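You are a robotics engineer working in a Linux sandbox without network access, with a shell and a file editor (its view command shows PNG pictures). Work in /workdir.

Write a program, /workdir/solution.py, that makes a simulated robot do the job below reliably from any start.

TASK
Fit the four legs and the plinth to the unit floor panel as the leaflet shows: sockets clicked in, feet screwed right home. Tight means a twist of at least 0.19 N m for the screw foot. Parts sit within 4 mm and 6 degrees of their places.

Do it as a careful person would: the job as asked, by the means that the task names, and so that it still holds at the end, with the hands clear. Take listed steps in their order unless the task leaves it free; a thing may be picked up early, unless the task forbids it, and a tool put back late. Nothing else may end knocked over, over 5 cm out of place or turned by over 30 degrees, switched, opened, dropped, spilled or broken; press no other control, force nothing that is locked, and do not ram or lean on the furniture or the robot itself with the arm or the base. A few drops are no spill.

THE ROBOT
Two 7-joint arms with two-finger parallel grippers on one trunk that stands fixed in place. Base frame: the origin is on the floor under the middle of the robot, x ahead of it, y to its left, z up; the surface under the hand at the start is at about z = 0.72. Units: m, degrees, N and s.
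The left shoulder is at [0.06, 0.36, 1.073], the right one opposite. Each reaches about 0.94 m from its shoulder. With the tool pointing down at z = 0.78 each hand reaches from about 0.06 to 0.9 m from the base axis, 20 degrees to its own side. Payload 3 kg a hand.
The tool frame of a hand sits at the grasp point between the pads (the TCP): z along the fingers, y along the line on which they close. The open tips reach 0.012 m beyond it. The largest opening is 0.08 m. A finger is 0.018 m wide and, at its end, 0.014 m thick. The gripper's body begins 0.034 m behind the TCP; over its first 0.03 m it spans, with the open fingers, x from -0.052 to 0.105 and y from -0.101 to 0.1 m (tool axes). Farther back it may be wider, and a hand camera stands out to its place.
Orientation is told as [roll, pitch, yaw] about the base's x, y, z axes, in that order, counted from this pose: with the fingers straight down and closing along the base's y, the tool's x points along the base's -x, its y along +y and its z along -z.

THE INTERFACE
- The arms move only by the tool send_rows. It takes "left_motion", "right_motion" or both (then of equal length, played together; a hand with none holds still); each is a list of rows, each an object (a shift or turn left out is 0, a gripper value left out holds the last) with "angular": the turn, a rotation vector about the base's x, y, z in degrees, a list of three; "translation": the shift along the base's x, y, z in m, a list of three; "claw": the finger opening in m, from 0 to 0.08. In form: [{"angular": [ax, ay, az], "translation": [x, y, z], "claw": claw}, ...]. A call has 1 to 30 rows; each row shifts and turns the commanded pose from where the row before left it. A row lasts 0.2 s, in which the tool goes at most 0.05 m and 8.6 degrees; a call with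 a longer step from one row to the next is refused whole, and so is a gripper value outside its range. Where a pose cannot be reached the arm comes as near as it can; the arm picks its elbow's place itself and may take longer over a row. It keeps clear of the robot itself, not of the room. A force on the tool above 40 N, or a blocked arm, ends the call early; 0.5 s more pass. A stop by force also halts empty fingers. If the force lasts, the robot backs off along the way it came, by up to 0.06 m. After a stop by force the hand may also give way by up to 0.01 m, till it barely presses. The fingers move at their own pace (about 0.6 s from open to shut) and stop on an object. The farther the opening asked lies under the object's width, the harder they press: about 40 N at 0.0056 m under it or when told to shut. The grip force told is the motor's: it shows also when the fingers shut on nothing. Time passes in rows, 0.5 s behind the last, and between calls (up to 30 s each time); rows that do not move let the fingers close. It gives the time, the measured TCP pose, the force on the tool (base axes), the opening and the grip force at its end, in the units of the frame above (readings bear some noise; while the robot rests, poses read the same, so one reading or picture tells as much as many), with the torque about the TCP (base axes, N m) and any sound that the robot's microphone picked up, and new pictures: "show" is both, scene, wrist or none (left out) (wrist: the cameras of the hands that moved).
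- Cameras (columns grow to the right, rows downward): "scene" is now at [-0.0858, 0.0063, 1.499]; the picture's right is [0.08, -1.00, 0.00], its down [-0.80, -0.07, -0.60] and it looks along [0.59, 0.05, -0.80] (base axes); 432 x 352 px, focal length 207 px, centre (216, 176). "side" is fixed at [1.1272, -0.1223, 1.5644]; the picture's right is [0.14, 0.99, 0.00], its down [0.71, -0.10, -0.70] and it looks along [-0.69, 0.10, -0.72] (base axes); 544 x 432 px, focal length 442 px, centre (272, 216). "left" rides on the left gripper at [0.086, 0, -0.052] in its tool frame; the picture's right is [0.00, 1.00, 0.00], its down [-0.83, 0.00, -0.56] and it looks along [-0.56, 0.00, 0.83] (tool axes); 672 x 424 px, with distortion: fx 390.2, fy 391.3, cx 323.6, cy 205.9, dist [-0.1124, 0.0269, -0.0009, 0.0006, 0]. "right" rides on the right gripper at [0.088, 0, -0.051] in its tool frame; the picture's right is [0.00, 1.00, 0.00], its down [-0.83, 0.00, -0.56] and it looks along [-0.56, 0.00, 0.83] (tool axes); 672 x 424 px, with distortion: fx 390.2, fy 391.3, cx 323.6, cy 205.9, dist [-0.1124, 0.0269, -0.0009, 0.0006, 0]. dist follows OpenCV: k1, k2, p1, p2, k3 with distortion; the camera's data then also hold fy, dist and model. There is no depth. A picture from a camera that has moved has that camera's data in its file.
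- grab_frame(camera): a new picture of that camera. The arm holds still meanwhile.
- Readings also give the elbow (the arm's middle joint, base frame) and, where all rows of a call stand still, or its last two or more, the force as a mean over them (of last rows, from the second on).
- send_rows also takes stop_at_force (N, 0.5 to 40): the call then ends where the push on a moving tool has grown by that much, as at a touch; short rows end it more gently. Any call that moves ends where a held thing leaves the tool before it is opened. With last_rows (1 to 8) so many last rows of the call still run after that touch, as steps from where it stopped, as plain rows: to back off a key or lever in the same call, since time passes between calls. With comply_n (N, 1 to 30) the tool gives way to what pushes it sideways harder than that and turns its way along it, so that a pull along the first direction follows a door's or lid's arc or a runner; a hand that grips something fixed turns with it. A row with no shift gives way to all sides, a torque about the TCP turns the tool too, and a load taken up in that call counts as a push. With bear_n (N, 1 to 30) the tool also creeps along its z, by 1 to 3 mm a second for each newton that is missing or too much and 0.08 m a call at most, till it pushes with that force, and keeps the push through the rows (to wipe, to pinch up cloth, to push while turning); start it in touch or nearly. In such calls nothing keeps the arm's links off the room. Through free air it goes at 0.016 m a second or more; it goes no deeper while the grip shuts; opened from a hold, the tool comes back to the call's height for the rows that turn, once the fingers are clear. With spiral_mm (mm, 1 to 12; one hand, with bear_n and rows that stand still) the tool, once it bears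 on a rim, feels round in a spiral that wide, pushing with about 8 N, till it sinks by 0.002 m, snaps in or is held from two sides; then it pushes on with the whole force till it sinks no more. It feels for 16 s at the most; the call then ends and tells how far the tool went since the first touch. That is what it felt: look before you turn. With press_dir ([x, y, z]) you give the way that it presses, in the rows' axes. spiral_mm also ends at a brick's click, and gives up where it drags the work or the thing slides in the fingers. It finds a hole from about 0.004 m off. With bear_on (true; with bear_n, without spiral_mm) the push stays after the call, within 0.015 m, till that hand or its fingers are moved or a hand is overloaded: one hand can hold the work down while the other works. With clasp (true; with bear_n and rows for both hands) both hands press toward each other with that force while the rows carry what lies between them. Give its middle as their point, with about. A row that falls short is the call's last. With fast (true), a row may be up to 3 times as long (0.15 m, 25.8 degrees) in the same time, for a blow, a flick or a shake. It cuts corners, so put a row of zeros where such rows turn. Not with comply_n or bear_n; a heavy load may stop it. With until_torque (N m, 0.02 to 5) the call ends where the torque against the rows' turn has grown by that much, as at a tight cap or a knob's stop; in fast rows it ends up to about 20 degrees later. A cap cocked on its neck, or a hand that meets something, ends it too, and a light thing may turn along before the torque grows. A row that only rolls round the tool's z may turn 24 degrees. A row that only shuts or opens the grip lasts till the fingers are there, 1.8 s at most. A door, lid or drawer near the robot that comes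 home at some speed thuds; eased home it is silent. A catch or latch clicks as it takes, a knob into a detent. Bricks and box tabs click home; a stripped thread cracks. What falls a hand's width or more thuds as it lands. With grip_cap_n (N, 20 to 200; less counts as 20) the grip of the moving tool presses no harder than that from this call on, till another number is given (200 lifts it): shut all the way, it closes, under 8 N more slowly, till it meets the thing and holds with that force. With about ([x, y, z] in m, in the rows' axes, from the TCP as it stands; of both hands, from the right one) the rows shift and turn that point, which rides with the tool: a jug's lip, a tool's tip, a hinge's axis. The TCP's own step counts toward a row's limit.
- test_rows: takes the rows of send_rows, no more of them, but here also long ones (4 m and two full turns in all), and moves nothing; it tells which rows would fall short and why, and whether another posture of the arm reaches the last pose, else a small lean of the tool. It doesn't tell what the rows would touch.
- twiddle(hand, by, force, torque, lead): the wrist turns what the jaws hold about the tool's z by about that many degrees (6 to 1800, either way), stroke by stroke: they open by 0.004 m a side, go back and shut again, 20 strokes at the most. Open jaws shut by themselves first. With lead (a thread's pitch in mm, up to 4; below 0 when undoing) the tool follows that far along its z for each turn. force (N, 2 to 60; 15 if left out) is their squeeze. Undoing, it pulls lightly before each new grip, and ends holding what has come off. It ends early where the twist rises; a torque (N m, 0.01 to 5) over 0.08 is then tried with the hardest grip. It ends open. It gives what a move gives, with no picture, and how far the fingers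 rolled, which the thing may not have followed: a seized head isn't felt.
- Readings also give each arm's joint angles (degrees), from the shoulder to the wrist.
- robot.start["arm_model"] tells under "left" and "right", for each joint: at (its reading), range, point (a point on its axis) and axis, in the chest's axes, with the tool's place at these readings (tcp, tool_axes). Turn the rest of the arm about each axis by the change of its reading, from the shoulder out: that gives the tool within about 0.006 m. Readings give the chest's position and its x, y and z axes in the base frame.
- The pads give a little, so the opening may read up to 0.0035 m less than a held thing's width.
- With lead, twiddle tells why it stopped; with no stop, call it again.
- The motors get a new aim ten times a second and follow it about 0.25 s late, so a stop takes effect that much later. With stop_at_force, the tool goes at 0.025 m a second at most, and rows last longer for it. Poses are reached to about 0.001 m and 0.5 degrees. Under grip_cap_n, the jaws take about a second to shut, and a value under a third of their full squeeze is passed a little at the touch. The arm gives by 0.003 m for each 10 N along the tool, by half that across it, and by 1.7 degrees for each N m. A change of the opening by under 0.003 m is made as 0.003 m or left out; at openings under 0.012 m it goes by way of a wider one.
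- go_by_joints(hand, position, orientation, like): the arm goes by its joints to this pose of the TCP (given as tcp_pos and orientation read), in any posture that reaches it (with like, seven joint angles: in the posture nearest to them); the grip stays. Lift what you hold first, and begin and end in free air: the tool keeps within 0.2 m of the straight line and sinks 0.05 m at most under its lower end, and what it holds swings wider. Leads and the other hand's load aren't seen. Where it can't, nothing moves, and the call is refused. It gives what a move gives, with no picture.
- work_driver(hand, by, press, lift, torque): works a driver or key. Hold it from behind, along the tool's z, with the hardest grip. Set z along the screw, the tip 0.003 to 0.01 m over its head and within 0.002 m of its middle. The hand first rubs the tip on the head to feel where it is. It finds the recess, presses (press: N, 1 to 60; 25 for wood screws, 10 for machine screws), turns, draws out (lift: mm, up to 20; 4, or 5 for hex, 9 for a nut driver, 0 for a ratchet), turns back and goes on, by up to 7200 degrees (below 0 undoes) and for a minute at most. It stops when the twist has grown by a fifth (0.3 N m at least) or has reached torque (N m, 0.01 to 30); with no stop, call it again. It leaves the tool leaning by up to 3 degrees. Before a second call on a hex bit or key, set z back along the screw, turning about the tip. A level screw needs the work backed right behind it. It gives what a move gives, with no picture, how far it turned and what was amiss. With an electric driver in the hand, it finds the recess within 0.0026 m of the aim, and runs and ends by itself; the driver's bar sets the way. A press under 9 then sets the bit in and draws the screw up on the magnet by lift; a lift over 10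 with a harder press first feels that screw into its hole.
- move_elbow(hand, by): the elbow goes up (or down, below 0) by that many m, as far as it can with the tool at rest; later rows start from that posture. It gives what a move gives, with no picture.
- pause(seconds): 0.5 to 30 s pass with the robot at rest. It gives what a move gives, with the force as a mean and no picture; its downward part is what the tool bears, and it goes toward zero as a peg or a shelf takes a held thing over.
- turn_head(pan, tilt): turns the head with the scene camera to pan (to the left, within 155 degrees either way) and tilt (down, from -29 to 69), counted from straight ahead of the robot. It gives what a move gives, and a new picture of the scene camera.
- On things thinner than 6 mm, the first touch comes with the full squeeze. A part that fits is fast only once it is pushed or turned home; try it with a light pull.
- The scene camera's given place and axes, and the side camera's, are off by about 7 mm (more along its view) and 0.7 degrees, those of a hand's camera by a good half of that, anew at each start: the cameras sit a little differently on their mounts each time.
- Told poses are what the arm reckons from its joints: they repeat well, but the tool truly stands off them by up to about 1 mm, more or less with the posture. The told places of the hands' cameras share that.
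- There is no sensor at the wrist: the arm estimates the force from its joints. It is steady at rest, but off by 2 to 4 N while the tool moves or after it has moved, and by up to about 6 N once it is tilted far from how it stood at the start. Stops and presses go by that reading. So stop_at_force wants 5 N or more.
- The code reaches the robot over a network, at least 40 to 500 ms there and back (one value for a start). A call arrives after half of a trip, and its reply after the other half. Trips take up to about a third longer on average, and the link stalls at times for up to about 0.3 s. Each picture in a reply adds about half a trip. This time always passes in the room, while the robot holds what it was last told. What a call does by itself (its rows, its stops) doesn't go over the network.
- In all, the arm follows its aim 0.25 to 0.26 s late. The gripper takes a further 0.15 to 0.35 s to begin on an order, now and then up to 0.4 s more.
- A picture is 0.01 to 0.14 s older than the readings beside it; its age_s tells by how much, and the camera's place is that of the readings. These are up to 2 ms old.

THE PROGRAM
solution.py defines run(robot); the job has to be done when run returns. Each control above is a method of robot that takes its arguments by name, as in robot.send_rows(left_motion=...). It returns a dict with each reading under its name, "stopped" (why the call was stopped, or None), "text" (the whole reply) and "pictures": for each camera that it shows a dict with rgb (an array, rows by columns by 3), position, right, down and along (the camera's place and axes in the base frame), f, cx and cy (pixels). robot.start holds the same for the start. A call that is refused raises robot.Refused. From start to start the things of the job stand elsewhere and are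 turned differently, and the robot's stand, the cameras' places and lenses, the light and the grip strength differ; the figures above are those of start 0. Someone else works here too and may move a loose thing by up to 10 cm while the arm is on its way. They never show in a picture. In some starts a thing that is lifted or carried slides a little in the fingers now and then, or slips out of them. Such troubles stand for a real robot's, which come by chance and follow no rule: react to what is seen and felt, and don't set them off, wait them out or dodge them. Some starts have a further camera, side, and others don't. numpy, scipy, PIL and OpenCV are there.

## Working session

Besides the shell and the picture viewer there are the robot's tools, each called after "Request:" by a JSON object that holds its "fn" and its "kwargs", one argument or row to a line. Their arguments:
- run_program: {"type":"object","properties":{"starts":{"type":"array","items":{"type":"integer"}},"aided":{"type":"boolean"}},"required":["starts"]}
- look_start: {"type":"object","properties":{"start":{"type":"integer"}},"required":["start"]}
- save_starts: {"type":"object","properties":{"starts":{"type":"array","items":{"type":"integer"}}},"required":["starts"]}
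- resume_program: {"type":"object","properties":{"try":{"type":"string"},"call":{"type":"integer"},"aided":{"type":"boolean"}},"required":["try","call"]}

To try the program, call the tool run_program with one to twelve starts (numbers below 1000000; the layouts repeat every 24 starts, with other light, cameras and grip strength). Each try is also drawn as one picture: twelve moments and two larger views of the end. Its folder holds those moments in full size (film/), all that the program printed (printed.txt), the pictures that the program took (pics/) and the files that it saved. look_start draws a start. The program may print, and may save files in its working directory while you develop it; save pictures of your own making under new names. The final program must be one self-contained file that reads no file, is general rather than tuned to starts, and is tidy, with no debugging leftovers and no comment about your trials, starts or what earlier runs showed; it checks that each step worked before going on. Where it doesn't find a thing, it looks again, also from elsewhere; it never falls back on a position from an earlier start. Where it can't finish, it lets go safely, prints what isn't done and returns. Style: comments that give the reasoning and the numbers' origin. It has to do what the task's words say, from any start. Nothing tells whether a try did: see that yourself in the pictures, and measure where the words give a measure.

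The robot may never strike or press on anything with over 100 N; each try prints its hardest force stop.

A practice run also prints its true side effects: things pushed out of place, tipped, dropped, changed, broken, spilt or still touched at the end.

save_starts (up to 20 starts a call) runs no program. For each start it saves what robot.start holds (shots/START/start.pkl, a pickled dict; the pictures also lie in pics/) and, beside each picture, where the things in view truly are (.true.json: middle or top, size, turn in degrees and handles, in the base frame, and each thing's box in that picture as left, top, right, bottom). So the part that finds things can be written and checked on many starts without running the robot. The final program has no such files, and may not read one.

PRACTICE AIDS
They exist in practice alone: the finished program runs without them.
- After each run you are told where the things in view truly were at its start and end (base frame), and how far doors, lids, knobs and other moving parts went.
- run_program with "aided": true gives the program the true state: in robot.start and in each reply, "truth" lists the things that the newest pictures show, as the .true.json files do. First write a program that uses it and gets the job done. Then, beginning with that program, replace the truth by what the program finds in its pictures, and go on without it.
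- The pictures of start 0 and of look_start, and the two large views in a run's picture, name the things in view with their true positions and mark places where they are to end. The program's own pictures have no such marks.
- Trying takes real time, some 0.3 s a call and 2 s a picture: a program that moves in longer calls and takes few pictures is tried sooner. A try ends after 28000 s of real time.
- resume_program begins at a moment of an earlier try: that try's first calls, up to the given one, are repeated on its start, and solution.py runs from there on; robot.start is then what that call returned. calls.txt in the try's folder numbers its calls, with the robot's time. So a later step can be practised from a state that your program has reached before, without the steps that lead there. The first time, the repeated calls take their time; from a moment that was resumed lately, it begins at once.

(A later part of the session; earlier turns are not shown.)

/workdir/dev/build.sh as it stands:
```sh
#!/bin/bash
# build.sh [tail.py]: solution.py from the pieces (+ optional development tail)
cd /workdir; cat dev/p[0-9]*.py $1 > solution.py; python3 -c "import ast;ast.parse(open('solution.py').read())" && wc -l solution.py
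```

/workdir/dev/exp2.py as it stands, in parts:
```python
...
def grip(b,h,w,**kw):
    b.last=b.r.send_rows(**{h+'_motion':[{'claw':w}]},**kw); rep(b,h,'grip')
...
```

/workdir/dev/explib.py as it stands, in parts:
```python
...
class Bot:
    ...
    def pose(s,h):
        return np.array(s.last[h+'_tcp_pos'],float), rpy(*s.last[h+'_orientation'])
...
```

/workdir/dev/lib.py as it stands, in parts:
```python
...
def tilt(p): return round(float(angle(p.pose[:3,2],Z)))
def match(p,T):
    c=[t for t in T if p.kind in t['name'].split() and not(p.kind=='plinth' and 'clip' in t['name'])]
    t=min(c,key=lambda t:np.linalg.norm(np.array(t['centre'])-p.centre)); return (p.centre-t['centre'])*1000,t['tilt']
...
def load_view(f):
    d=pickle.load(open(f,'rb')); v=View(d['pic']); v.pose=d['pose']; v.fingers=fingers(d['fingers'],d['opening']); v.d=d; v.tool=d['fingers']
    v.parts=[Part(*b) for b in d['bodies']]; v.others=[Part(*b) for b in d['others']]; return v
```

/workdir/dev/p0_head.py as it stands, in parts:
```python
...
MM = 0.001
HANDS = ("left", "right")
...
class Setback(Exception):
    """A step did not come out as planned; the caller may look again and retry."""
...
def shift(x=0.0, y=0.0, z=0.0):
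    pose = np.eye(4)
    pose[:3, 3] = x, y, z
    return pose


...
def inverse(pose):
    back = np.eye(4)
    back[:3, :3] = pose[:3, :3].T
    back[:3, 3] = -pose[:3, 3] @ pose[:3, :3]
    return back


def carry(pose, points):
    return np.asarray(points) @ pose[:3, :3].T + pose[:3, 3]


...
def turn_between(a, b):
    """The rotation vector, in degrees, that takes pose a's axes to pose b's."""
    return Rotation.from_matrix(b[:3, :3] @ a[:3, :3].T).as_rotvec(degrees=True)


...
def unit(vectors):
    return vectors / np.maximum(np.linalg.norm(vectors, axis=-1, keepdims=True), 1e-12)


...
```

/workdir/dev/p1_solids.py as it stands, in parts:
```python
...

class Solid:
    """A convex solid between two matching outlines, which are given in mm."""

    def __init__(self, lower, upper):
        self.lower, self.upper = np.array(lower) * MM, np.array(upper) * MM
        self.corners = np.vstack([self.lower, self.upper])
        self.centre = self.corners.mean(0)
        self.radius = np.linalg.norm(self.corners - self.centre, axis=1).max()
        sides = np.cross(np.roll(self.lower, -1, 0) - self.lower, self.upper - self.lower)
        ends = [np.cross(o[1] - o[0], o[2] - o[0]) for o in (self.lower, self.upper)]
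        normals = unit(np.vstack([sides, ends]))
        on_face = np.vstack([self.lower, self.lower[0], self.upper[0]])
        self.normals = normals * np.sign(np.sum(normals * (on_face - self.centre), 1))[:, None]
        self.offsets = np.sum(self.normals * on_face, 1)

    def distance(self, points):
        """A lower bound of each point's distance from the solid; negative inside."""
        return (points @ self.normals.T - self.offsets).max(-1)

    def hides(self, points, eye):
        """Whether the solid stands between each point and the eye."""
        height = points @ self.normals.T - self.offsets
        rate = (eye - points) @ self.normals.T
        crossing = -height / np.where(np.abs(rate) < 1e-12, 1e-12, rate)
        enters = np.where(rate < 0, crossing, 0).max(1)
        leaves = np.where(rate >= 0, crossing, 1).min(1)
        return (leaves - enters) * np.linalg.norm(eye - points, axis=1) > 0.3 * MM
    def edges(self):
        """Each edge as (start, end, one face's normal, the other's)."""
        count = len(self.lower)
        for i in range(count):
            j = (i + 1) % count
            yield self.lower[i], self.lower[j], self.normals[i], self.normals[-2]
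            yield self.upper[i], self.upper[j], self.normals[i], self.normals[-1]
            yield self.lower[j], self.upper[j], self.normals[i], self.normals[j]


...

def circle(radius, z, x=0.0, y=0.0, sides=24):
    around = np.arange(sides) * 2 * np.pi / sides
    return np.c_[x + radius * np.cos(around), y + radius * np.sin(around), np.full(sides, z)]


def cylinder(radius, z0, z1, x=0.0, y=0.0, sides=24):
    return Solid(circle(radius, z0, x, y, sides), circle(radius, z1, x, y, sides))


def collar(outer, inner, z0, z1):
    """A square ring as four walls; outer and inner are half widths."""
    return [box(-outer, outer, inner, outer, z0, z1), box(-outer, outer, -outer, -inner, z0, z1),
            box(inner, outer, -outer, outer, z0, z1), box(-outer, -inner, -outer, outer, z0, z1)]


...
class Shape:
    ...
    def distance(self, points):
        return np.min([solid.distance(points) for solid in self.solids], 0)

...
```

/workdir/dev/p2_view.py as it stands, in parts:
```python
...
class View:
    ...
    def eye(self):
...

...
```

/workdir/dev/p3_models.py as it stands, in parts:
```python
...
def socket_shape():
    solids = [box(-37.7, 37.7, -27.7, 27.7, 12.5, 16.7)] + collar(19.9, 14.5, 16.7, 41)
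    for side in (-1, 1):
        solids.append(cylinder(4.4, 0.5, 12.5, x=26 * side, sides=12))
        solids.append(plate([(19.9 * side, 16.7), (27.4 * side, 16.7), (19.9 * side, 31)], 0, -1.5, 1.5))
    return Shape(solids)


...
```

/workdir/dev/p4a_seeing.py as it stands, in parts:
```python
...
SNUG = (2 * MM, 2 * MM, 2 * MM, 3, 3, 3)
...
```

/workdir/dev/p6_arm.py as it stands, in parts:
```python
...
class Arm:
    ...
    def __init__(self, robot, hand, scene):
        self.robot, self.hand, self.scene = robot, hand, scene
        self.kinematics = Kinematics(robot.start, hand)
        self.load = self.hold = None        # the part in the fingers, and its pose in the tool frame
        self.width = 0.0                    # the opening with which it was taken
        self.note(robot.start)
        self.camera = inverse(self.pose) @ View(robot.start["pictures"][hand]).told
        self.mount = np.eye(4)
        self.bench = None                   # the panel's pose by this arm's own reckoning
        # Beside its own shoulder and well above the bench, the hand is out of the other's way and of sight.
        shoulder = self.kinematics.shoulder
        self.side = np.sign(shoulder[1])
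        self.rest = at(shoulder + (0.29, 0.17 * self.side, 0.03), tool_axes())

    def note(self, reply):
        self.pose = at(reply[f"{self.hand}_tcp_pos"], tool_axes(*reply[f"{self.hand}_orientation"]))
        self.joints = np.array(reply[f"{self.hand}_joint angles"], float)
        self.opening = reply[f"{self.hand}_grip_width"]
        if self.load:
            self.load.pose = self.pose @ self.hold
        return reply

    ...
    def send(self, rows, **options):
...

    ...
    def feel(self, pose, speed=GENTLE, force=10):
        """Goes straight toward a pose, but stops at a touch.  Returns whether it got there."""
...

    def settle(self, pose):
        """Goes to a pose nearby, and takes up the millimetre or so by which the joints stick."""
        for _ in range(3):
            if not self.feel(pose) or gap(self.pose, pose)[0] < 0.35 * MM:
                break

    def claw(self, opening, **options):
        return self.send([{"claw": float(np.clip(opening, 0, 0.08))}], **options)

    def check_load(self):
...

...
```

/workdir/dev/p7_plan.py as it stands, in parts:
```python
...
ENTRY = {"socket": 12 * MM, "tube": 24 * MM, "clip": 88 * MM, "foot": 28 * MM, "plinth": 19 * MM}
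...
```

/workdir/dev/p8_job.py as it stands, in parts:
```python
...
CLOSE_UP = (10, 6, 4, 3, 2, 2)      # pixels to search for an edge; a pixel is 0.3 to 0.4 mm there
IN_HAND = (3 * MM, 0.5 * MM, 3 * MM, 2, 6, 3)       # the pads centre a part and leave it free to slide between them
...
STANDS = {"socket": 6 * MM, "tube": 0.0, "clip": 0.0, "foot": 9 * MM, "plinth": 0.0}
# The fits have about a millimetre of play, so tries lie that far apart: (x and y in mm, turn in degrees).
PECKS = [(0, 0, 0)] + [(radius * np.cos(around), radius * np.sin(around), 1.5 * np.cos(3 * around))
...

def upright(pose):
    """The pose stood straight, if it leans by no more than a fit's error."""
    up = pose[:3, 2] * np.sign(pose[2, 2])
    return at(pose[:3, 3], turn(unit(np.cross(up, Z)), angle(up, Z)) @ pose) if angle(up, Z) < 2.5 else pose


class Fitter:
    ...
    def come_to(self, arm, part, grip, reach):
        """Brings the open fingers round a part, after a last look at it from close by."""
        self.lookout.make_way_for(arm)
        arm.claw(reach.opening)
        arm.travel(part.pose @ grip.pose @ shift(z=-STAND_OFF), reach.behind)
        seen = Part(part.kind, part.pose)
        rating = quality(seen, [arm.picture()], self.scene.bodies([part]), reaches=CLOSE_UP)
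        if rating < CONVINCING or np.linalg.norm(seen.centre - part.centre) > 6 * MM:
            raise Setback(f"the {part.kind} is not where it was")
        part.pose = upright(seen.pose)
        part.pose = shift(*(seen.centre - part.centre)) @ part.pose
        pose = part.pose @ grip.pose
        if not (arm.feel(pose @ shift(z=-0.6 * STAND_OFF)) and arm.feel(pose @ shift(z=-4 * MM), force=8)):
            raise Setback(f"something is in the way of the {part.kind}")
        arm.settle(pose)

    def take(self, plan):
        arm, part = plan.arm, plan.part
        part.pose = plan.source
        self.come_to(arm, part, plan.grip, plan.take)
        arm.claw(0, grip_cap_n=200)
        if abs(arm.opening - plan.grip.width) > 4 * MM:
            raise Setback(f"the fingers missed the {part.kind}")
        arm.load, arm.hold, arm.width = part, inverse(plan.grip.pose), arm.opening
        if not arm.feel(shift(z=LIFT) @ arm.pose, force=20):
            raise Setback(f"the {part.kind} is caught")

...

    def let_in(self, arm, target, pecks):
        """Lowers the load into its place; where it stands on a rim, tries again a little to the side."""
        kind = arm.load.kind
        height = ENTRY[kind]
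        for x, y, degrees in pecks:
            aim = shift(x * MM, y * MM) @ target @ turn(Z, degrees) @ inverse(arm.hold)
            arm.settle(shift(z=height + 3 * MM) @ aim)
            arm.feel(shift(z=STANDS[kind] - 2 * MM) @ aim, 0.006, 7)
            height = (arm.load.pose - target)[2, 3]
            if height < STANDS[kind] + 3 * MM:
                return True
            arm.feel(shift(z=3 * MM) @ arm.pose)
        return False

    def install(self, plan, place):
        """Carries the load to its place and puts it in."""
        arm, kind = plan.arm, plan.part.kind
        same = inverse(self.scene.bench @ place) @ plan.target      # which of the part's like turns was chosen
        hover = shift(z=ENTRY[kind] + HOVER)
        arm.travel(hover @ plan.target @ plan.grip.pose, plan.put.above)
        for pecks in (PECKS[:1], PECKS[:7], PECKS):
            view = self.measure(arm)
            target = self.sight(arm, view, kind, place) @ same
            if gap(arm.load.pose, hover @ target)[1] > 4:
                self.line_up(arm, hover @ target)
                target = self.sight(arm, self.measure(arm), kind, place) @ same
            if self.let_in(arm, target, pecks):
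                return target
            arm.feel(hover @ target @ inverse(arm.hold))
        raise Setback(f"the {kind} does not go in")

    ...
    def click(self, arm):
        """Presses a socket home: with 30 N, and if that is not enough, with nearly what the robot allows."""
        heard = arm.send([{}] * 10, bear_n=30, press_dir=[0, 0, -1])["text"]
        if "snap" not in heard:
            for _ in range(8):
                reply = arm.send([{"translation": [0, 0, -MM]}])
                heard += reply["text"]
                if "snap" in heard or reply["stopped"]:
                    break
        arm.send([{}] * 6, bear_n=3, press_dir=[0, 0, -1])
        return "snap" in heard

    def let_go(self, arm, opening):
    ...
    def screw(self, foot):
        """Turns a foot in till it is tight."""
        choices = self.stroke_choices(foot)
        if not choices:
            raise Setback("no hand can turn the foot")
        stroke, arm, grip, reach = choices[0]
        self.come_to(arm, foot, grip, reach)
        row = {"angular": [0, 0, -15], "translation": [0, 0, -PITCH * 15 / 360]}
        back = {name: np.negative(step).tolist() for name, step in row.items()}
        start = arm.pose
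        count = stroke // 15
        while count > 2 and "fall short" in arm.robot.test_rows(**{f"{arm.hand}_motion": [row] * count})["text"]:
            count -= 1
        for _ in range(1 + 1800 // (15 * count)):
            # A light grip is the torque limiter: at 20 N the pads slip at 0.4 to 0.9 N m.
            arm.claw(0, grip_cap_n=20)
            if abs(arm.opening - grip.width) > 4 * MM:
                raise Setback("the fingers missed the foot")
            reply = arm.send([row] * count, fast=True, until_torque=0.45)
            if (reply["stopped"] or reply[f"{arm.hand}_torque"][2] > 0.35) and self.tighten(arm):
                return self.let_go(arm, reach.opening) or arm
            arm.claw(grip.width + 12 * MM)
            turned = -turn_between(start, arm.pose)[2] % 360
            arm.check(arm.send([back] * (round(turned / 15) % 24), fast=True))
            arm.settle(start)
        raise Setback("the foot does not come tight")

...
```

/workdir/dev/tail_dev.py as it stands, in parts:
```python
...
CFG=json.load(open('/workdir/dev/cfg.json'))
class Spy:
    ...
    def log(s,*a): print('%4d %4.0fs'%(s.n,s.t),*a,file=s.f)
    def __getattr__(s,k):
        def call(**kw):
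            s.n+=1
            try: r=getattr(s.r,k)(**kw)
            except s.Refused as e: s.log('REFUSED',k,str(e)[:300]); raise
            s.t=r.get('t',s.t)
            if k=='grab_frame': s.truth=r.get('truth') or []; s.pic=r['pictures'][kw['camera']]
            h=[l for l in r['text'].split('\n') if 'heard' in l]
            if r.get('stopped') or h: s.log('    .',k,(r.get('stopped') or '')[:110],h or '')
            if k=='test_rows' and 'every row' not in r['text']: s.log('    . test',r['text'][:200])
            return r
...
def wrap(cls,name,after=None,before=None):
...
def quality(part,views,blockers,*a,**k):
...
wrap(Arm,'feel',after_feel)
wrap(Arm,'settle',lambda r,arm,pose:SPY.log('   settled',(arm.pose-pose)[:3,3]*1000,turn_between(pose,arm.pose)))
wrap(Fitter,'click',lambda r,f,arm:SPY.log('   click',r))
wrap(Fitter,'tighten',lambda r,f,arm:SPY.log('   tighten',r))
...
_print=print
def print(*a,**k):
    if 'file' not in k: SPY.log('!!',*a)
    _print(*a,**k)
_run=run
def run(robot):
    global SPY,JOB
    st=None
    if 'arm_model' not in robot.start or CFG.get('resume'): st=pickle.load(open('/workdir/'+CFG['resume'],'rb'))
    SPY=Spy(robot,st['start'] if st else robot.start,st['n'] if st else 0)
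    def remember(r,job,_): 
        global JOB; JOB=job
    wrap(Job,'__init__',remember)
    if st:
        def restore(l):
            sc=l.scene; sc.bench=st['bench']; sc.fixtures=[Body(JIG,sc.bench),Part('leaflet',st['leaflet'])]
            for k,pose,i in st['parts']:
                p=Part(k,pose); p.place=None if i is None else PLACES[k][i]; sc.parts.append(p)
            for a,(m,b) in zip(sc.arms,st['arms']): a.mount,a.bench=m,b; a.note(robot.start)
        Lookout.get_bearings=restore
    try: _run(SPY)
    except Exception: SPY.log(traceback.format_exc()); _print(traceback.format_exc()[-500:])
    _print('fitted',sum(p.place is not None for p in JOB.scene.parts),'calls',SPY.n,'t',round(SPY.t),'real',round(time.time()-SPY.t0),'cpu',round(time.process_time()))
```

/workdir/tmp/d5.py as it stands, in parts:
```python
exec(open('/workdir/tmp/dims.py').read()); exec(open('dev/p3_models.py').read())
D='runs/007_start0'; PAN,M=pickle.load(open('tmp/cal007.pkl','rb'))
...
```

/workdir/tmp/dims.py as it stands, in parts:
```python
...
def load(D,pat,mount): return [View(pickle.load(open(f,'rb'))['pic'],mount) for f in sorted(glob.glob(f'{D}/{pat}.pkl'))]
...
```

View /workdir/tmp/a.png

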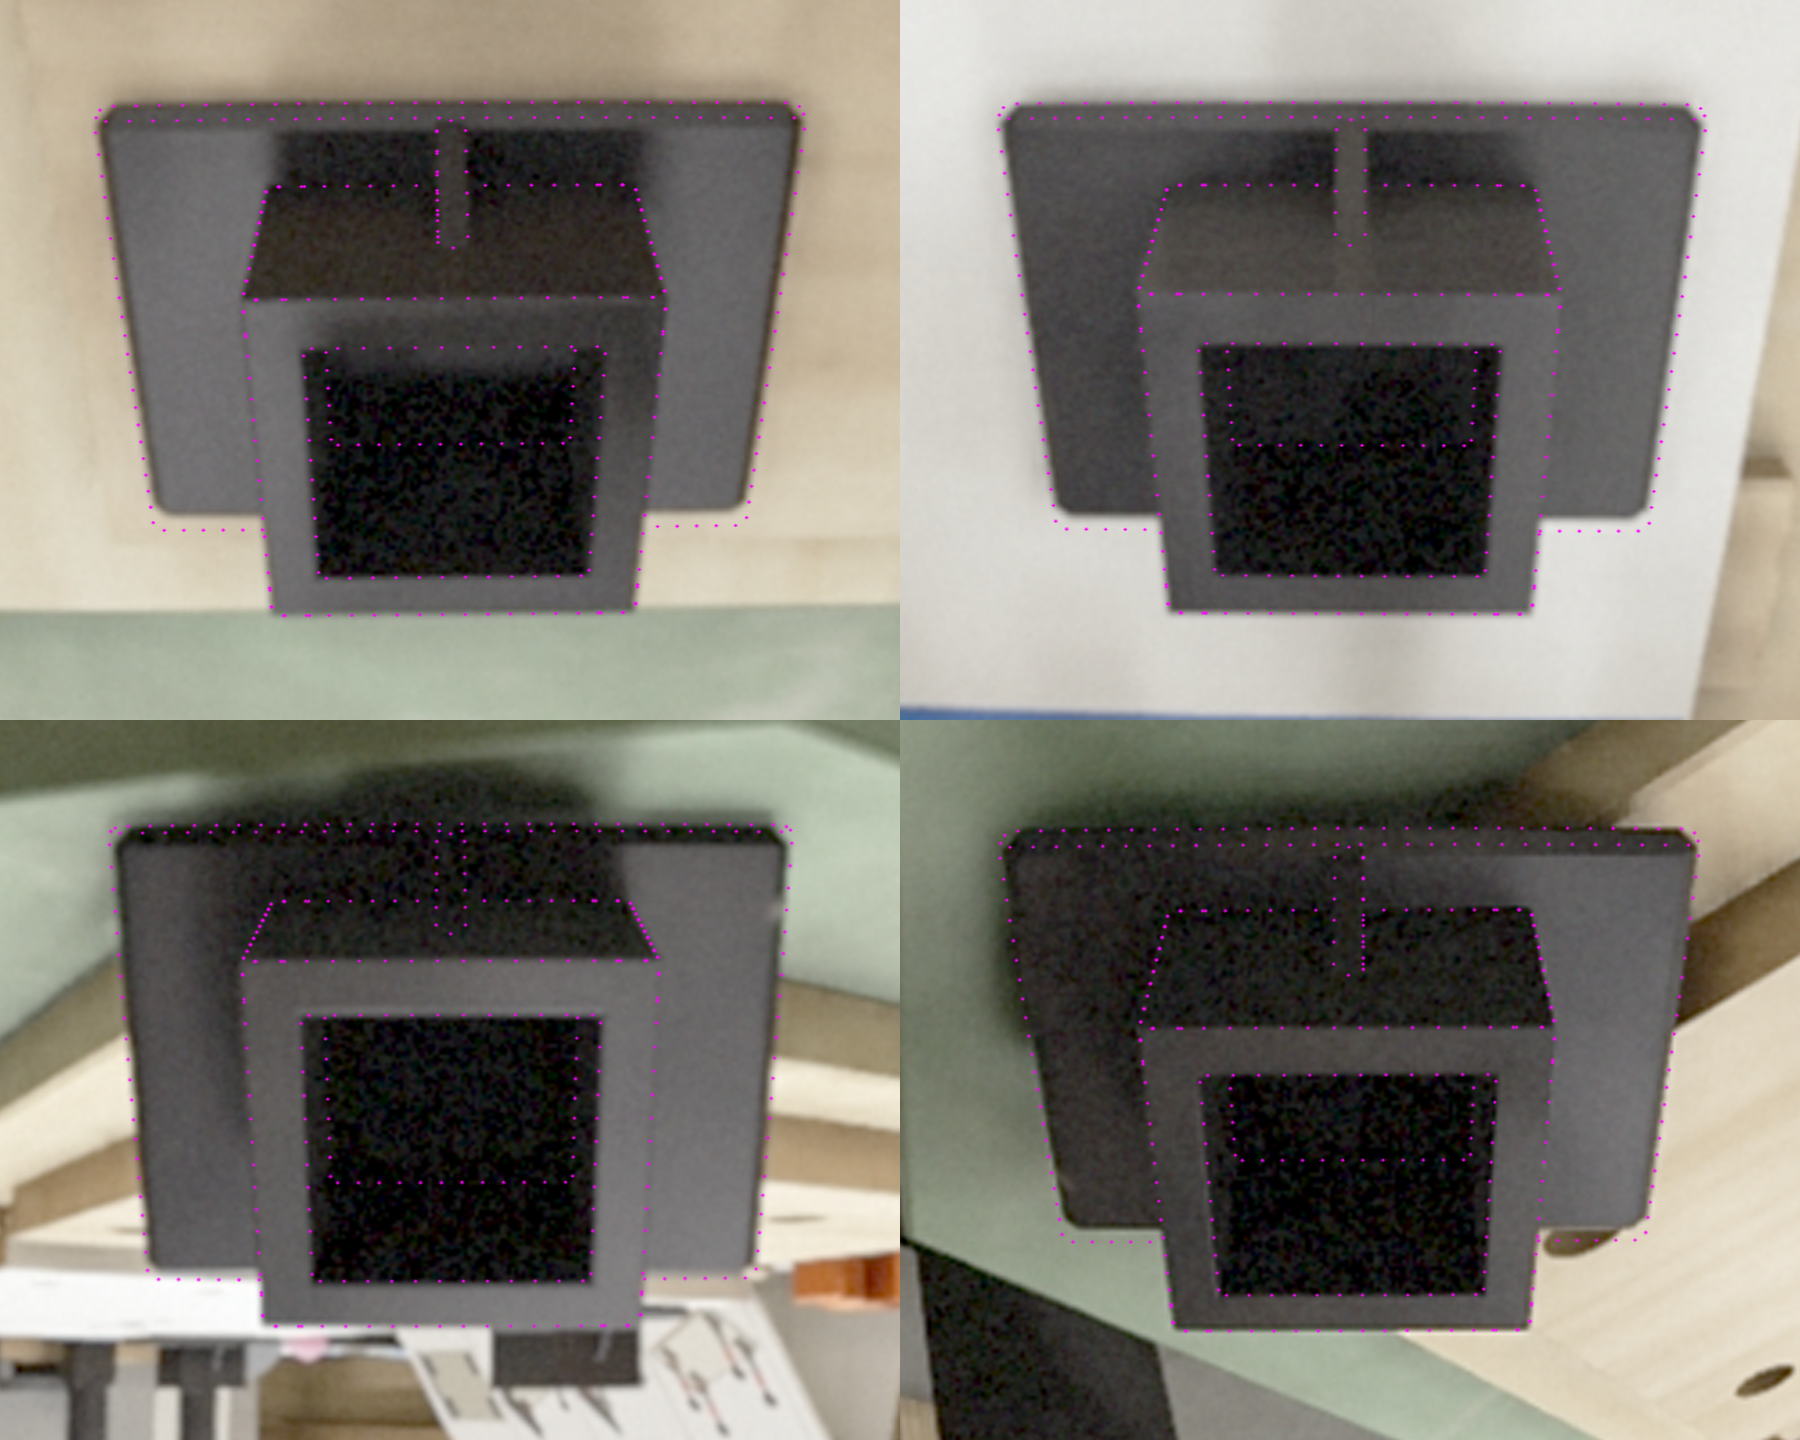

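```bash
cd /workdir; cat > dev/sub.py <<'E'
def sub(f,a,b):
    f='/workdir/dev/'+f; s=open(f).read(); assert s.count(a)==1,(f,a,s.count(a)); open(f,'w').write(s.replace(a,b))
def between(f,a,b,new):
    """replace from the start of a up to (not including) b"""
    f='/workdir/dev/'+f; s=open(f).read(); assert s.count(a)==1,(f,a,s.count(a)); i=s.index(a); j=s.index(b,i+1) if b else len(s); open(f,'w').write(s[:i]+new+s[j:])
E
python3 - <<'E'
exec(open('/workdir/dev/sub.py').read())
between('p1_solids.py','class Solid:','    def distance(self, points):\n        """A lower','''class Solid:
    """A convex solid through a stack of matching outlines, which are given in mm."""

    def __init__(self, *outlines):
        self.rings = np.array(outlines) * MM
        self.corners = np.vstack(self.rings)
        lower, upper = self.rings[:-1], self.rings[1:]
        sides = np.cross(np.roll(lower, -1, 1) - lower, upper - lower)
        ends = [np.broadcast_to(np.cross(ring[1] - ring[0], ring[2] - ring[0]), (1, *ring.shape))
                for ring in self.rings[[0, -1]]]
        # Row k holds the normals of the faces under outline k; the first and last rows are the ends.
        faces = unit(np.concatenate([ends[0], sides, ends[1]]))
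        on_face = np.concatenate([self.rings[:1], self.rings])
        self.faces = faces * np.sign(np.sum(faces * (on_face - self.corners.mean(0)), -1, keepdims=True))
        distinct = slice(len(lower[0]) - 1, 1 - len(lower[0]))
        self.normals = np.vstack(self.faces)[distinct]
        self.offsets = np.sum(self.normals * np.vstack(on_face)[distinct], 1)

''')
between('p1_solids.py','        count = len(self.lower)','def circle','''        for k, ring in enumerate(self.rings):
            for i, corner in enumerate(ring):
                yield ring[i - 1], corner, self.faces[k, i - 1], self.faces[k + 1, i - 1]
                if k:
                    yield self.rings[k - 1, i], corner, self.faces[k, i - 1], self.faces[k, i]


def box(x0, x1, y0, y1, z0, z1, chamfer=0.0):
    """A box; a chamfer is cut along the edges of its top and bottom."""
    layers = [(z0, chamfer), (z0 + chamfer, 0), (z1 - chamfer, 0), (z1, chamfer)] if chamfer else [(z0, 0), (z1, 0)]
    return Solid(*([(x0 + c, y0 + c, z), (x1 - c, y0 + c, z), (x1 - c, y1 - c, z), (x0 + c, y1 - c, z)]
                   for z, c in layers))


''')
between('p1_solids.py','def cylinder','def collar','''def turned(profile, x=0.0, y=0.0, sides=24):
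    """A round solid from rows of (radius, z)."""
    return Solid(*(circle(radius, z, x, y, sides) for radius, z in profile))


def cylinder(radius, z0, z1, **options):
    return turned([(radius, z0), (radius, z1)], **options)


''')
sub('p3_models.py','[box(-37.7, 37.7, -27.7, 27.7, 12.5, 16.7)] + collar(19.9, 14.5, 16.7, 41)','[box(-38, 38, -28, 28, 12, 17, 1.5)] + collar(20, 14.5, 17, 41)')
sub('p3_models.py','cylinder(4.4, 0.5, 12.5, x=26','cylinder(4.4, 0.5, 12, x=26')
sub('p3_models.py','[(19.9 * side, 16.7), (27.4 * side, 16.7), (19.9 * side, 31)]','[(20 * side, 17), (26.5 * side, 17), (20 * side, 31)]')

between('p6_arm.py','    def settle(self, pose):','    def claw','''    def home_in(self, pose, way, stages):
        """Comes to a pose along a way, in stages that end so many mm short of it.

        The joints lag by about a millimetre, against their motion.  Each stage takes up the lag of the
        one before, and as no joint turns back, it then stays taken up.
        """
        return all(self.feel(shift(*(-short * MM * way)) @ pose, force=8) for short in stages)

''')
between('p8_job.py','        if not (arm.feel(pose @ shift(z=-0.6','    def take(self','''        if not arm.home_in(pose, pose[:3, 2], (45, 8, 0)):
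            raise Setback(f"something is in the way of the {part.kind}")

''')
sub('p8_job.py','''        arm.load, arm.hold, arm.width = part, inverse(plan.grip.pose), arm.opening
''','''        # The pads square the part up and centre it, but leave it where it was along themselves.
        off = carry(inverse(arm.pose), (part.pose @ plan.grip.pose)[:3, 3]) * (1, 0, 1)
        arm.load, arm.hold, arm.width = part, shift(*off) @ inverse(plan.grip.pose), arm.opening
''')
between('p8_job.py','    def let_in(self','    def install','''    def let_in(self, arm, target, pecks):
        """Lowers the load into its place; where it stands on a rim, tries again a little to the side."""
        kind = arm.load.kind
        height = ENTRY[kind]

        def stands():
            return (arm.load.pose - target)[2, 3]

        for x, y in pecks:
            aim = shift(x * MM, y * MM) @ target @ inverse(arm.hold)
            arm.feel(shift(z=height + 14 * MM) @ aim)
            arm.home_in(shift(z=height) @ aim, -Z, (8, 3))
            arm.feel(shift(z=STANDS[kind] - 2 * MM) @ aim, 0.006, 7)
            if stands() > STANDS[kind] + 3 * MM and kind in ("socket", "tube", "plinth"):
                arm.send([{}] * 8, bear_n=10, spiral_mm=4, press_dir=[0, 0, -1])
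                arm.check_load()
            height = stands()
            if height < STANDS[kind] + 3 * MM:
                return True
            arm.feel(shift(z=4 * MM) @ arm.pose)
        return False

''')
between('p8_job.py','# The fits have about','def upright','''# The fits have about a millimetre of play, so tries lie that far apart (mm).
PECKS = np.vstack([[0, 0], circle(1.1, 0, sides=6)[:, :2], circle(2.2, 0, sides=10)[:, :2]])


''')
sub('p8_job.py','(PECKS[:1], PECKS[:7], PECKS)','(PECKS[:1], PECKS[:1], PECKS[:7], PECKS[7:])')
sub('p8_job.py','            arm.settle(start)\n','            arm.feel(start)\n')
sub('p8_job.py','''        heard = arm.send([{}] * 10, bear_n=30, press_dir=[0, 0, -1])["text"]
        if "snap" not in heard:
            for _ in range(8):
                reply = arm.send([{"translation": [0, 0, -MM]}])
                heard += reply["text"]
                if "snap" in heard or reply["stopped"]:
                    break
        arm.send([{}] * 6, bear_n=3, press_dir=[0, 0, -1])
        return "snap" in heard
''','''        arm.send([{}] * 10, bear_n=30, press_dir=[0, 0, -1])
        for _ in range(8):
            if arm.clicked or arm.send([{"translation": [0, 0, -MM]}])["stopped"]:
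                break
        arm.send([{}] * 6, bear_n=3, press_dir=[0, 0, -1])
        return arm.clicked
''')
sub('p8_job.py','''        arm.load, arm.hold, arm.width = part, shift''','''        arm.clicked = False
        arm.load, arm.hold, arm.width = part, shift''')
sub('p6_arm.py','''        self.note(robot.start)
''','''        self.clicked = False                # whether it has been heard to snap in
        self.note(robot.start)
''')
sub('p6_arm.py','''        if self.load:
            self.load.pose''','''        if self.load:
            self.clicked |= "heard: snap" in reply["text"]
            self.load.pose''')
between('tail_dev.py',"wrap(Arm,'settle'","wrap(Fitter,'click'","""wrap(Arm,'home_in',lambda r,arm,pose,way,st:SPY.log('   homed',r,((arm.pose-pose)[:3,3]+st[-1]*MM*way)*1000,turn_between(pose,arm.pose)))
wrap(Fitter,'let_in',lambda r,f,arm,target,pecks:SPY.log('   let_in',arm.load.kind,r,len(pecks),(arm.load.pose-target)[:3,3]*1000,turn_between(target,arm.load.pose)))
""")
sub('tail_dev.py',"""            if r.get('stopped') or h: s.log('    .',k,(r.get('stopped') or '')[:110],h or '')""",
"""            st=(r.get('stopped') or '').split('): ')[-1]
            if 'spiral_mm' in kw: s.log('    . spiral',[l[-40:] for l in r['text'].split('\\n') if 'first touch' in l],st[:60],h or '')
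            elif 'until_torque' in kw: s.log('    . stroke',len(kw.get('left_motion') or kw['right_motion']),st[:30],[(r[x+'_torque'][2],r[x+'_ft_force'][2]) for x in HANDS if x+'_motion' in kw],h or '')
            elif st and 'by as much as was asked' not in st or h: s.log('    .',k,st[:110],h or '')""")
E
echo '{"views":1}' > dev/cfg.json; dev/build.sh dev/tail_dev.py
cat > tmp/refit.py <<'E'
exec(open('/workdir/dev/lib.py').read())
for f in sorted(sum((glob.glob(a) for a in sys.argv[1:]),[])):
    v=load_view(f); p=v.parts[1]; b=p.pose; hand='measure' in f
    q=quality(p,[v],[],IN_HAND if hand else SNUG,v.tool if hand else np.eye(4),reaches=CLOSE_UP)
    e,t=match(p,v.d['truth']); print(f[9:-4],'q%.2f'%q,'err',e.round(1),tilt(p),t,'in tool',(carry(inverse(v.tool),p.centre)*1000).round(1))
E
python3 tmp/refit.py 'runs/014_start[06]/v*measure*'
```

```text
1851 solution.py
start0/v0078_measure q0.43 err [ 0.1  0.6 -0.5] 0 1 in tool [ 0.5 -0.5 14.9]
start0/v0085_measure q0.43 err [ 0.2  0.9 -1.2] 3 2 in tool [ 0.5 -0.4 15.5]
start0/v0109_measure q0.44 err [ 0.3  0.6 -0.6] 0 0 in tool [ 0.7 -0.6 13.7]
start0/v0129_measure q0.36 err [-0.6  0.2 -0.1] 1 0 in tool [-2.2 -0.5 11.6]
start0/v0136_measure q0.35 err [-0.4 -0.  -0.9] 1 1 in tool [-2.4 -0.4 11.8]
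start0/v0157_measure q0.39 err [-0.8 -0.3 -1.1] 1 1 in tool [-2.9 -0.8 11.6]
start6/v0079_measure q0.46 err [-0.2 -1.  -1.2] 0 0 in tool [ 7.4  0.2 11.6]
start6/v0081_measure q0.48 err [ 0.8 -1.4 -0.7] 3 4 in tool [ 7.   0.2 11.5]
start6/v0088_measure q0.48 err [ 0.2 -1.8 -0.4] 3 4 in tool [ 7.2  0.2 11.5]
start6/v0090_measure q0.50 err [ 0.8 -1.2 -0.8] 1 1 in tool [ 7.6  0.1 11.4]
start6/v0127_measure q0.56 err [-0.2 -0.4 -0.1] 1 0 in tool [ 0.6  0.2 14.6]
start6/v0133_measure q0.56 err [ 0.  -0.2 -0.4] 2 1 in tool [ 0.5  0.2 14.6]
start6/v0174_measure q0.53 err [ 1.  -0.7 -0.4] 1 0 in tool [ 0.5  0.2 13.4]
start6/v0197_measure q0.55 err [ 0.5 -0.6 -0.2] 1 0 in tool [-0.6  0.1 14.3]
start6/v0202_measure q0.52 err [ 0.7 -0.1  0.4] 1 1 in tool [-0.6  0.1 14.2]
```

```bash
cd /workdir; python3 - <<'E'
exec(open('/workdir/dev/sub.py').read())
sub('tail_dev.py',"            s.n+=1\n","            s.n+=1\n            if time.time()-s.t0>CFG.get('limit',1e9): raise TimeoutError('dev limit')\n")
sub('tail_dev.py',"    _print(*a,**k)\n","    if 'file' in k or not CFG.get('quiet'): _print(*a,**k)\n")
sub('tail_dev.py',"_print(traceback.format_exc()[-500:])","_print(traceback.format_exc()[-120:])")
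E
echo '{"views":1,"limit":2700,"quiet":1}' > dev/cfg.json; dev/build.sh dev/tail_dev.py
```

```text
1852 solution.py
```

Request:
{"fn": "run_program", "kwargs": {
  "starts": [0,10,14,6,19],
  "aided": true
}}

```text
start 0: the program ran to its end; ended at 750 s after 411 calls; force stops 0; side effects: legs foot2 is still touched; picture: runs/015_start0/film.png
truly, at the start (base frame, m): leg tube middle [0.341, -0.226, 0.791], turned 156.0 degrees; leg tube middle [0.458, -0.248, 0.791], turned -90.0 degrees; leg tube middle [0.533, -0.248, 0.791], turned -90.0 degrees; leg tube middle [0.608, -0.248, 0.791], turned -90.0 degrees; plinth clip middle [0.633, 0.425, 0.745], turned 141.0 degrees; plinth clip middle [0.632, 0.304, 0.745], turned -172.0 degrees; plinth board middle [0.488, -0.401, 0.804], turned -90.0 degrees; leg socket middle [0.327, 0.504, 0.749], turned 123.0 degrees; screw foot middle [0.358, -0.325, 0.762], turned -90.0 degrees; leg socket middle [0.378, 0.332, 0.757], turned -90.0 degrees; screw foot middle [0.44, -0.325, 0.762], turned -90.0 degrees; leg socket middle [0.488, 0.427, 0.757], turned -90.0 degrees; screw foot middle [0.522, -0.325, 0.762], turned -90.0 degrees; leg socket middle [0.488, 0.332, 0.757], turned -90.0 degrees; screw foot middle [0.666, -0.314, 0.738], turned 0.0 degrees; unit floor panel middle [0.473, 0.037, 0.744], turned -90.0 degrees
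truly, at the end (base frame, m): leg tube middle [0.555, 0.222, 0.814], turned 0.0 degrees; leg tube middle [0.392, -0.118, 0.814], turned -90.0 degrees; leg tube middle [0.392, 0.222, 0.814], turned 0.0 degrees; leg tube middle [0.555, -0.118, 0.814], turned -90.0 degrees; plinth clip middle [0.392, -0.128, 0.793], turned -90.0 degrees; plinth clip middle [0.555, -0.128, 0.793], turned -90.0 degrees; plinth board middle [0.488, -0.402, 0.804], turned -90.0 degrees; leg socket middle [0.392, 0.222, 0.762], turned 90.0 degrees; screw foot middle [0.555, 0.222, 0.867], turned -64.0 degrees; leg socket middle [0.556, 0.222, 0.763], turned 90.0 degrees; screw foot middle [0.44, -0.325, 0.762], turned -90.0 degrees; leg socket middle [0.555, -0.118, 0.762], turned -90.0 degrees; screw foot middle [0.35, 0.53, 1.084], turned 96.0 degrees; leg socket middle [0.391, -0.118, 0.762], turned -90.0 degrees; screw foot middle [0.666, -0.314, 0.738], turned 0.0 degrees
truly, parts that move: vice handle turns from 0 (shut) to 5040 (open) degrees: 1440 at the start, 1440 to 1440 on the way, 1440 at the end
fitted 11 calls 411 t 750 real 942 cpu 43

start 10: the program ran to its end; ended at 1068 s after 578 calls; force stops 0; side effects: none; picture: runs/015_start10/film.png
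truly, at the start (base frame, m): leg tube middle [0.533, -0.198, 0.791], turned -90.0 degrees; leg tube middle [0.489, -0.179, 0.791], turned -83.0 degrees; leg tube middle [0.683, -0.198, 0.791], turned -90.0 degrees; leg tube middle [0.758, -0.198, 0.791], turned -90.0 degrees; plinth clip middle [0.746, 0.477, 0.745], turned -90.0 degrees; plinth clip middle [0.799, 0.343, 0.745], turned 2.0 degrees; plinth board middle [0.638, -0.352, 0.804], turned -90.0 degrees; leg socket middle [0.528, 0.477, 0.757], turned -90.0 degrees; screw foot middle [0.466, -0.249, 0.76], turned -87.0 degrees; leg socket middle [0.528, 0.382, 0.757], turned -90.0 degrees; screw foot middle [0.59, -0.275, 0.762], turned -90.0 degrees; leg socket middle [0.638, 0.477, 0.757], turned -90.0 degrees; screw foot middle [0.672, -0.275, 0.762], turned -90.0 degrees; leg socket middle [0.638, 0.382, 0.757], turned -90.0 degrees; screw foot middle [0.754, -0.275, 0.762], turned -90.0 degrees; unit floor panel middle [0.623, 0.087, 0.744], turned -90.0 degrees
truly, at the end (base frame, m): leg tube middle [0.541, 0.272, 0.814], turned -90.0 degrees; leg tube middle [0.706, 0.271, 0.814], turned -2.0 degrees; leg tube middle [0.705, -0.068, 0.814], turned -91.0 degrees; leg tube middle [0.542, -0.069, 0.814], turned -91.0 degrees; plinth clip middle [0.705, -0.078, 0.793], turned -91.0 degrees; plinth clip middle [0.542, -0.078, 0.793], turned -91.0 degrees; plinth board middle [0.623, -0.112, 0.822], turned -90.0 degrees; leg socket middle [0.705, 0.271, 0.763], turned -90.0 degrees; screw foot middle [0.706, 0.271, 0.867], turned 108.0 degrees; leg socket middle [0.541, 0.271, 0.762], turned -90.0 degrees; screw foot middle [0.705, -0.068, 0.867], turned 1.0 degrees; leg socket middle [0.705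, -0.069, 0.763], turned -90.0 degrees; screw foot middle [0.542, -0.069, 0.867], turned -61.0 degrees; leg socket middle [0.542, -0.069, 0.763], turned -90.0 degrees; screw foot middle [0.541, 0.272, 0.867], turned 27.0 degrees
truly, parts that move: vice handle turns from 0 (shut) to 5040 (open) degrees: 1440 at the start, 1440 to 1440 on the way, 1440 at the end
fitted 15 calls 578 t 1068 real 1397 cpu 43

start 14: the program ran to its end; ended at 1387 s after 776 calls; force stops 1, the hardest at 40 N; side effects: none; picture: runs/015_start14/film.png
truly, at the start (base frame, m): leg tube middle [0.428, -0.136, 0.791], turned 23.0 degrees; leg tube middle [0.558, -0.148, 0.791], turned -90.0 degrees; leg tube middle [0.633, -0.148, 0.791], turned -90.0 degrees; leg tube middle [0.708, -0.148, 0.791], turned -90.0 degrees; plinth clip middle [0.676, 0.57, 0.745], turned 51.0 degrees; plinth clip middle [0.727, 0.433, 0.745], turned 6.0 degrees; plinth board middle [0.588, -0.302, 0.804], turned -90.0 degrees; leg socket middle [0.478, 0.527, 0.757], turned -90.0 degrees; screw foot middle [0.458, -0.225, 0.762], turned -90.0 degrees; leg socket middle [0.478, 0.432, 0.757], turned -90.0 degrees; screw foot middle [0.54, -0.225, 0.762], turned -90.0 degrees; leg socket middle [0.58, 0.621, 0.745], turned -97.0 degrees; screw foot middle [0.622, -0.225, 0.762], turned -90.0 degrees; leg socket middle [0.588, 0.432, 0.757], turned -90.0 degrees; screw foot middle [0.704, -0.225, 0.762], turned -90.0 degrees; unit floor panel middle [0.573, 0.137, 0.744], turned -90.0 degrees
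truly, at the end (base frame, m): leg tube middle [0.492, 0.321, 0.814], turned -89.0 degrees; leg tube middle [0.655, 0.321, 0.814], turned -90.0 degrees; leg tube middle [0.655, -0.018, 0.815], turned -90.0 degrees; leg tube middle [0.491, -0.019, 0.814], turned -91.0 degrees; plinth clip middle [0.491, -0.028, 0.793], turned -90.0 degrees; plinth clip middle [0.655, -0.028, 0.794], turned -90.0 degrees; plinth board middle [0.574, -0.063, 0.822], turned -90.0 degrees; leg socket middle [0.491, -0.019, 0.762], turned -90.0 degrees; screw foot middle [0.655, 0.321, 0.867], turned 118.0 degrees; leg socket middle [0.655, 0.321, 0.762], turned -90.0 degrees; screw foot middle [0.493, 0.321, 0.868], turned -162.0 degrees; leg socket middle [0.491, 0.321, 0.763], turned -90.0 degrees; screw foot middle [0.491, -0.019, 0.867], turned 150.0 degrees; leg socket middle [0.655, -0.019, 0.763], turned -90.0 degrees; screw foot middle [0.655, -0.018, 0.868], turned 169.0 degrees
truly, parts that move: vice handle turns from 0 (shut) to 5040 (open) degrees: 1440 at the start, 1440 to 1440 on the way, 1440 at the end
fitted 15 calls 776 t 1386 real 1883 cpu 60

start 6: the program ran to its end; ended at 1020 s after 600 calls; force stops 0; side effects: none; picture: runs/015_start6/film.png
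truly, at the start (base frame, m): leg tube middle [0.633, -0.148, 0.791], turned -90.0 degrees; leg tube middle [0.708, -0.148, 0.791], turned -90.0 degrees; leg tube middle [0.783, -0.148, 0.791], turned -90.0 degrees; leg tube middle [0.858, -0.148, 0.791], turned -90.0 degrees; plinth clip middle [0.817, 0.571, 0.745], turned 18.0 degrees; plinth clip middle [0.84, 0.422, 0.745], turned -26.0 degrees; plinth board middle [0.738, -0.302, 0.804], turned -90.0 degrees; leg socket middle [0.628, 0.527, 0.757], turned -90.0 degrees; screw foot middle [0.608, -0.225, 0.762], turned -90.0 degrees; leg socket middle [0.628, 0.432, 0.757], turned -90.0 degrees; screw foot middle [0.562, -0.148, 0.76], turned -68.0 degrees; leg socket middle [0.727, 0.609, 0.74], turned 92.0 degrees; screw foot middle [0.772, -0.225, 0.762], turned -90.0 degrees; leg socket middle [0.738, 0.432, 0.757], turned -90.0 degrees; screw foot middle [0.89, -0.226, 0.761], turned -6.0 degrees; unit floor panel middle [0.723, 0.137, 0.744], turned -90.0 degrees
truly, at the end (base frame, m): leg tube middle [0.806, 0.322, 0.814], turned -91.0 degrees; leg tube middle [0.642, 0.322, 0.814], turned -90.0 degrees; leg tube middle [0.806, -0.018, 0.815], turned -91.0 degrees; leg tube middle [0.641, -0.018, 0.814], turned -90.0 degrees; plinth clip middle [0.724, 0.152, 0.763], turned -180.0 degrees; plinth clip middle [0.84, 0.422, 0.745], turned -26.0 degrees; plinth board middle [0.738, -0.302, 0.804], turned -90.0 degrees; leg socket middle [0.642, -0.018, 0.763], turned -90.0 degrees; screw foot middle [0.608, -0.225, 0.762], turned -90.0 degrees; leg socket middle [0.806, 0.322, 0.763], turned 90.0 degrees; screw foot middle [0.562, -0.148, 0.76], turned -68.0 degrees; leg socket middle [0.806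, -0.018, 0.763], turned -90.0 degrees; screw foot middle [0.772, -0.225, 0.762], turned -90.0 degrees; leg socket middle [0.642, 0.322, 0.762], turned -90.0 degrees; screw foot middle [0.89, -0.227, 0.761], turned -7.0 degrees
truly, parts that move: vice handle turns from 0 (shut) to 5040 (open) degrees: 1440 at the start, 1440 to 1440 on the way, 1440 at the end
fitted 8 calls 600 t 1020 real 1126 cpu 58

start 19: the program ran to its end; ended at 906 s after 539 calls; force stops 0; side effects: none; picture: runs/015_start19/film.png
truly, at the start (base frame, m): leg tube middle [0.471, -0.231, 0.791], turned 175.0 degrees; leg tube middle [0.608, -0.248, 0.791], turned -90.0 degrees; leg tube middle [0.683, -0.248, 0.791], turned -90.0 degrees; leg tube middle [0.758, -0.248, 0.791], turned -90.0 degrees; plinth clip middle [0.736, 0.486, 0.745], turned 129.0 degrees; plinth clip middle [0.748, 0.351, 0.745], turned -92.0 degrees; plinth board middle [0.638, -0.402, 0.804], turned -90.0 degrees; leg socket middle [0.528, 0.427, 0.757], turned -90.0 degrees; screw foot middle [0.461, -0.331, 0.76], turned 60.0 degrees; leg socket middle [0.528, 0.332, 0.757], turned -90.0 degrees; screw foot middle [0.59, -0.325, 0.762], turned -90.0 degrees; leg socket middle [0.638, 0.427, 0.757], turned -90.0 degrees; screw foot middle [0.672, -0.325, 0.762], turned -90.0 degrees; leg socket middle [0.638, 0.332, 0.757], turned -90.0 degrees; screw foot middle [0.754, -0.325, 0.762], turned -90.0 degrees; unit floor panel middle [0.623, 0.037, 0.744], turned -90.0 degrees
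truly, at the end (base frame, m): leg tube middle [0.706, 0.221, 0.814], turned -90.0 degrees; leg tube middle [0.541, -0.118, 0.814], turned -91.0 degrees; leg tube middle [0.541, 0.221, 0.814], turned 90.0 degrees; leg tube middle [0.705, -0.118, 0.814], turned -90.0 degrees; plinth clip middle [0.736, 0.486, 0.745], turned 129.0 degrees; plinth clip middle [0.624, 0.052, 0.763], turned 0.0 degrees; plinth board middle [0.638, -0.402, 0.804], turned -90.0 degrees; leg socket middle [0.541, -0.118, 0.762], turned -90.0 degrees; screw foot middle [0.461, -0.331, 0.76], turned 60.0 degrees; leg socket middle [0.705, 0.222, 0.763], turned -90.0 degrees; screw foot middle [0.59, -0.325, 0.762], turned -90.0 degrees; leg socket middle [0.705, -0.118, 0.763], turned -90.0 degrees; screw foot middle [0.672, -0.325, 0.762], turned -90.0 degrees; leg socket middle [0.541, 0.222, 0.763], turned -90.0 degrees; screw foot middle [0.754, -0.325, 0.762], turned -90.0 degrees
truly, parts that move: vice handle turns from 0 (shut) to 5040 (open) degrees: 1440 at the start, 1440 to 1440 on the way, 1440 at the end
fitted 8 calls 539 t 906 real 1092 cpu 65
```

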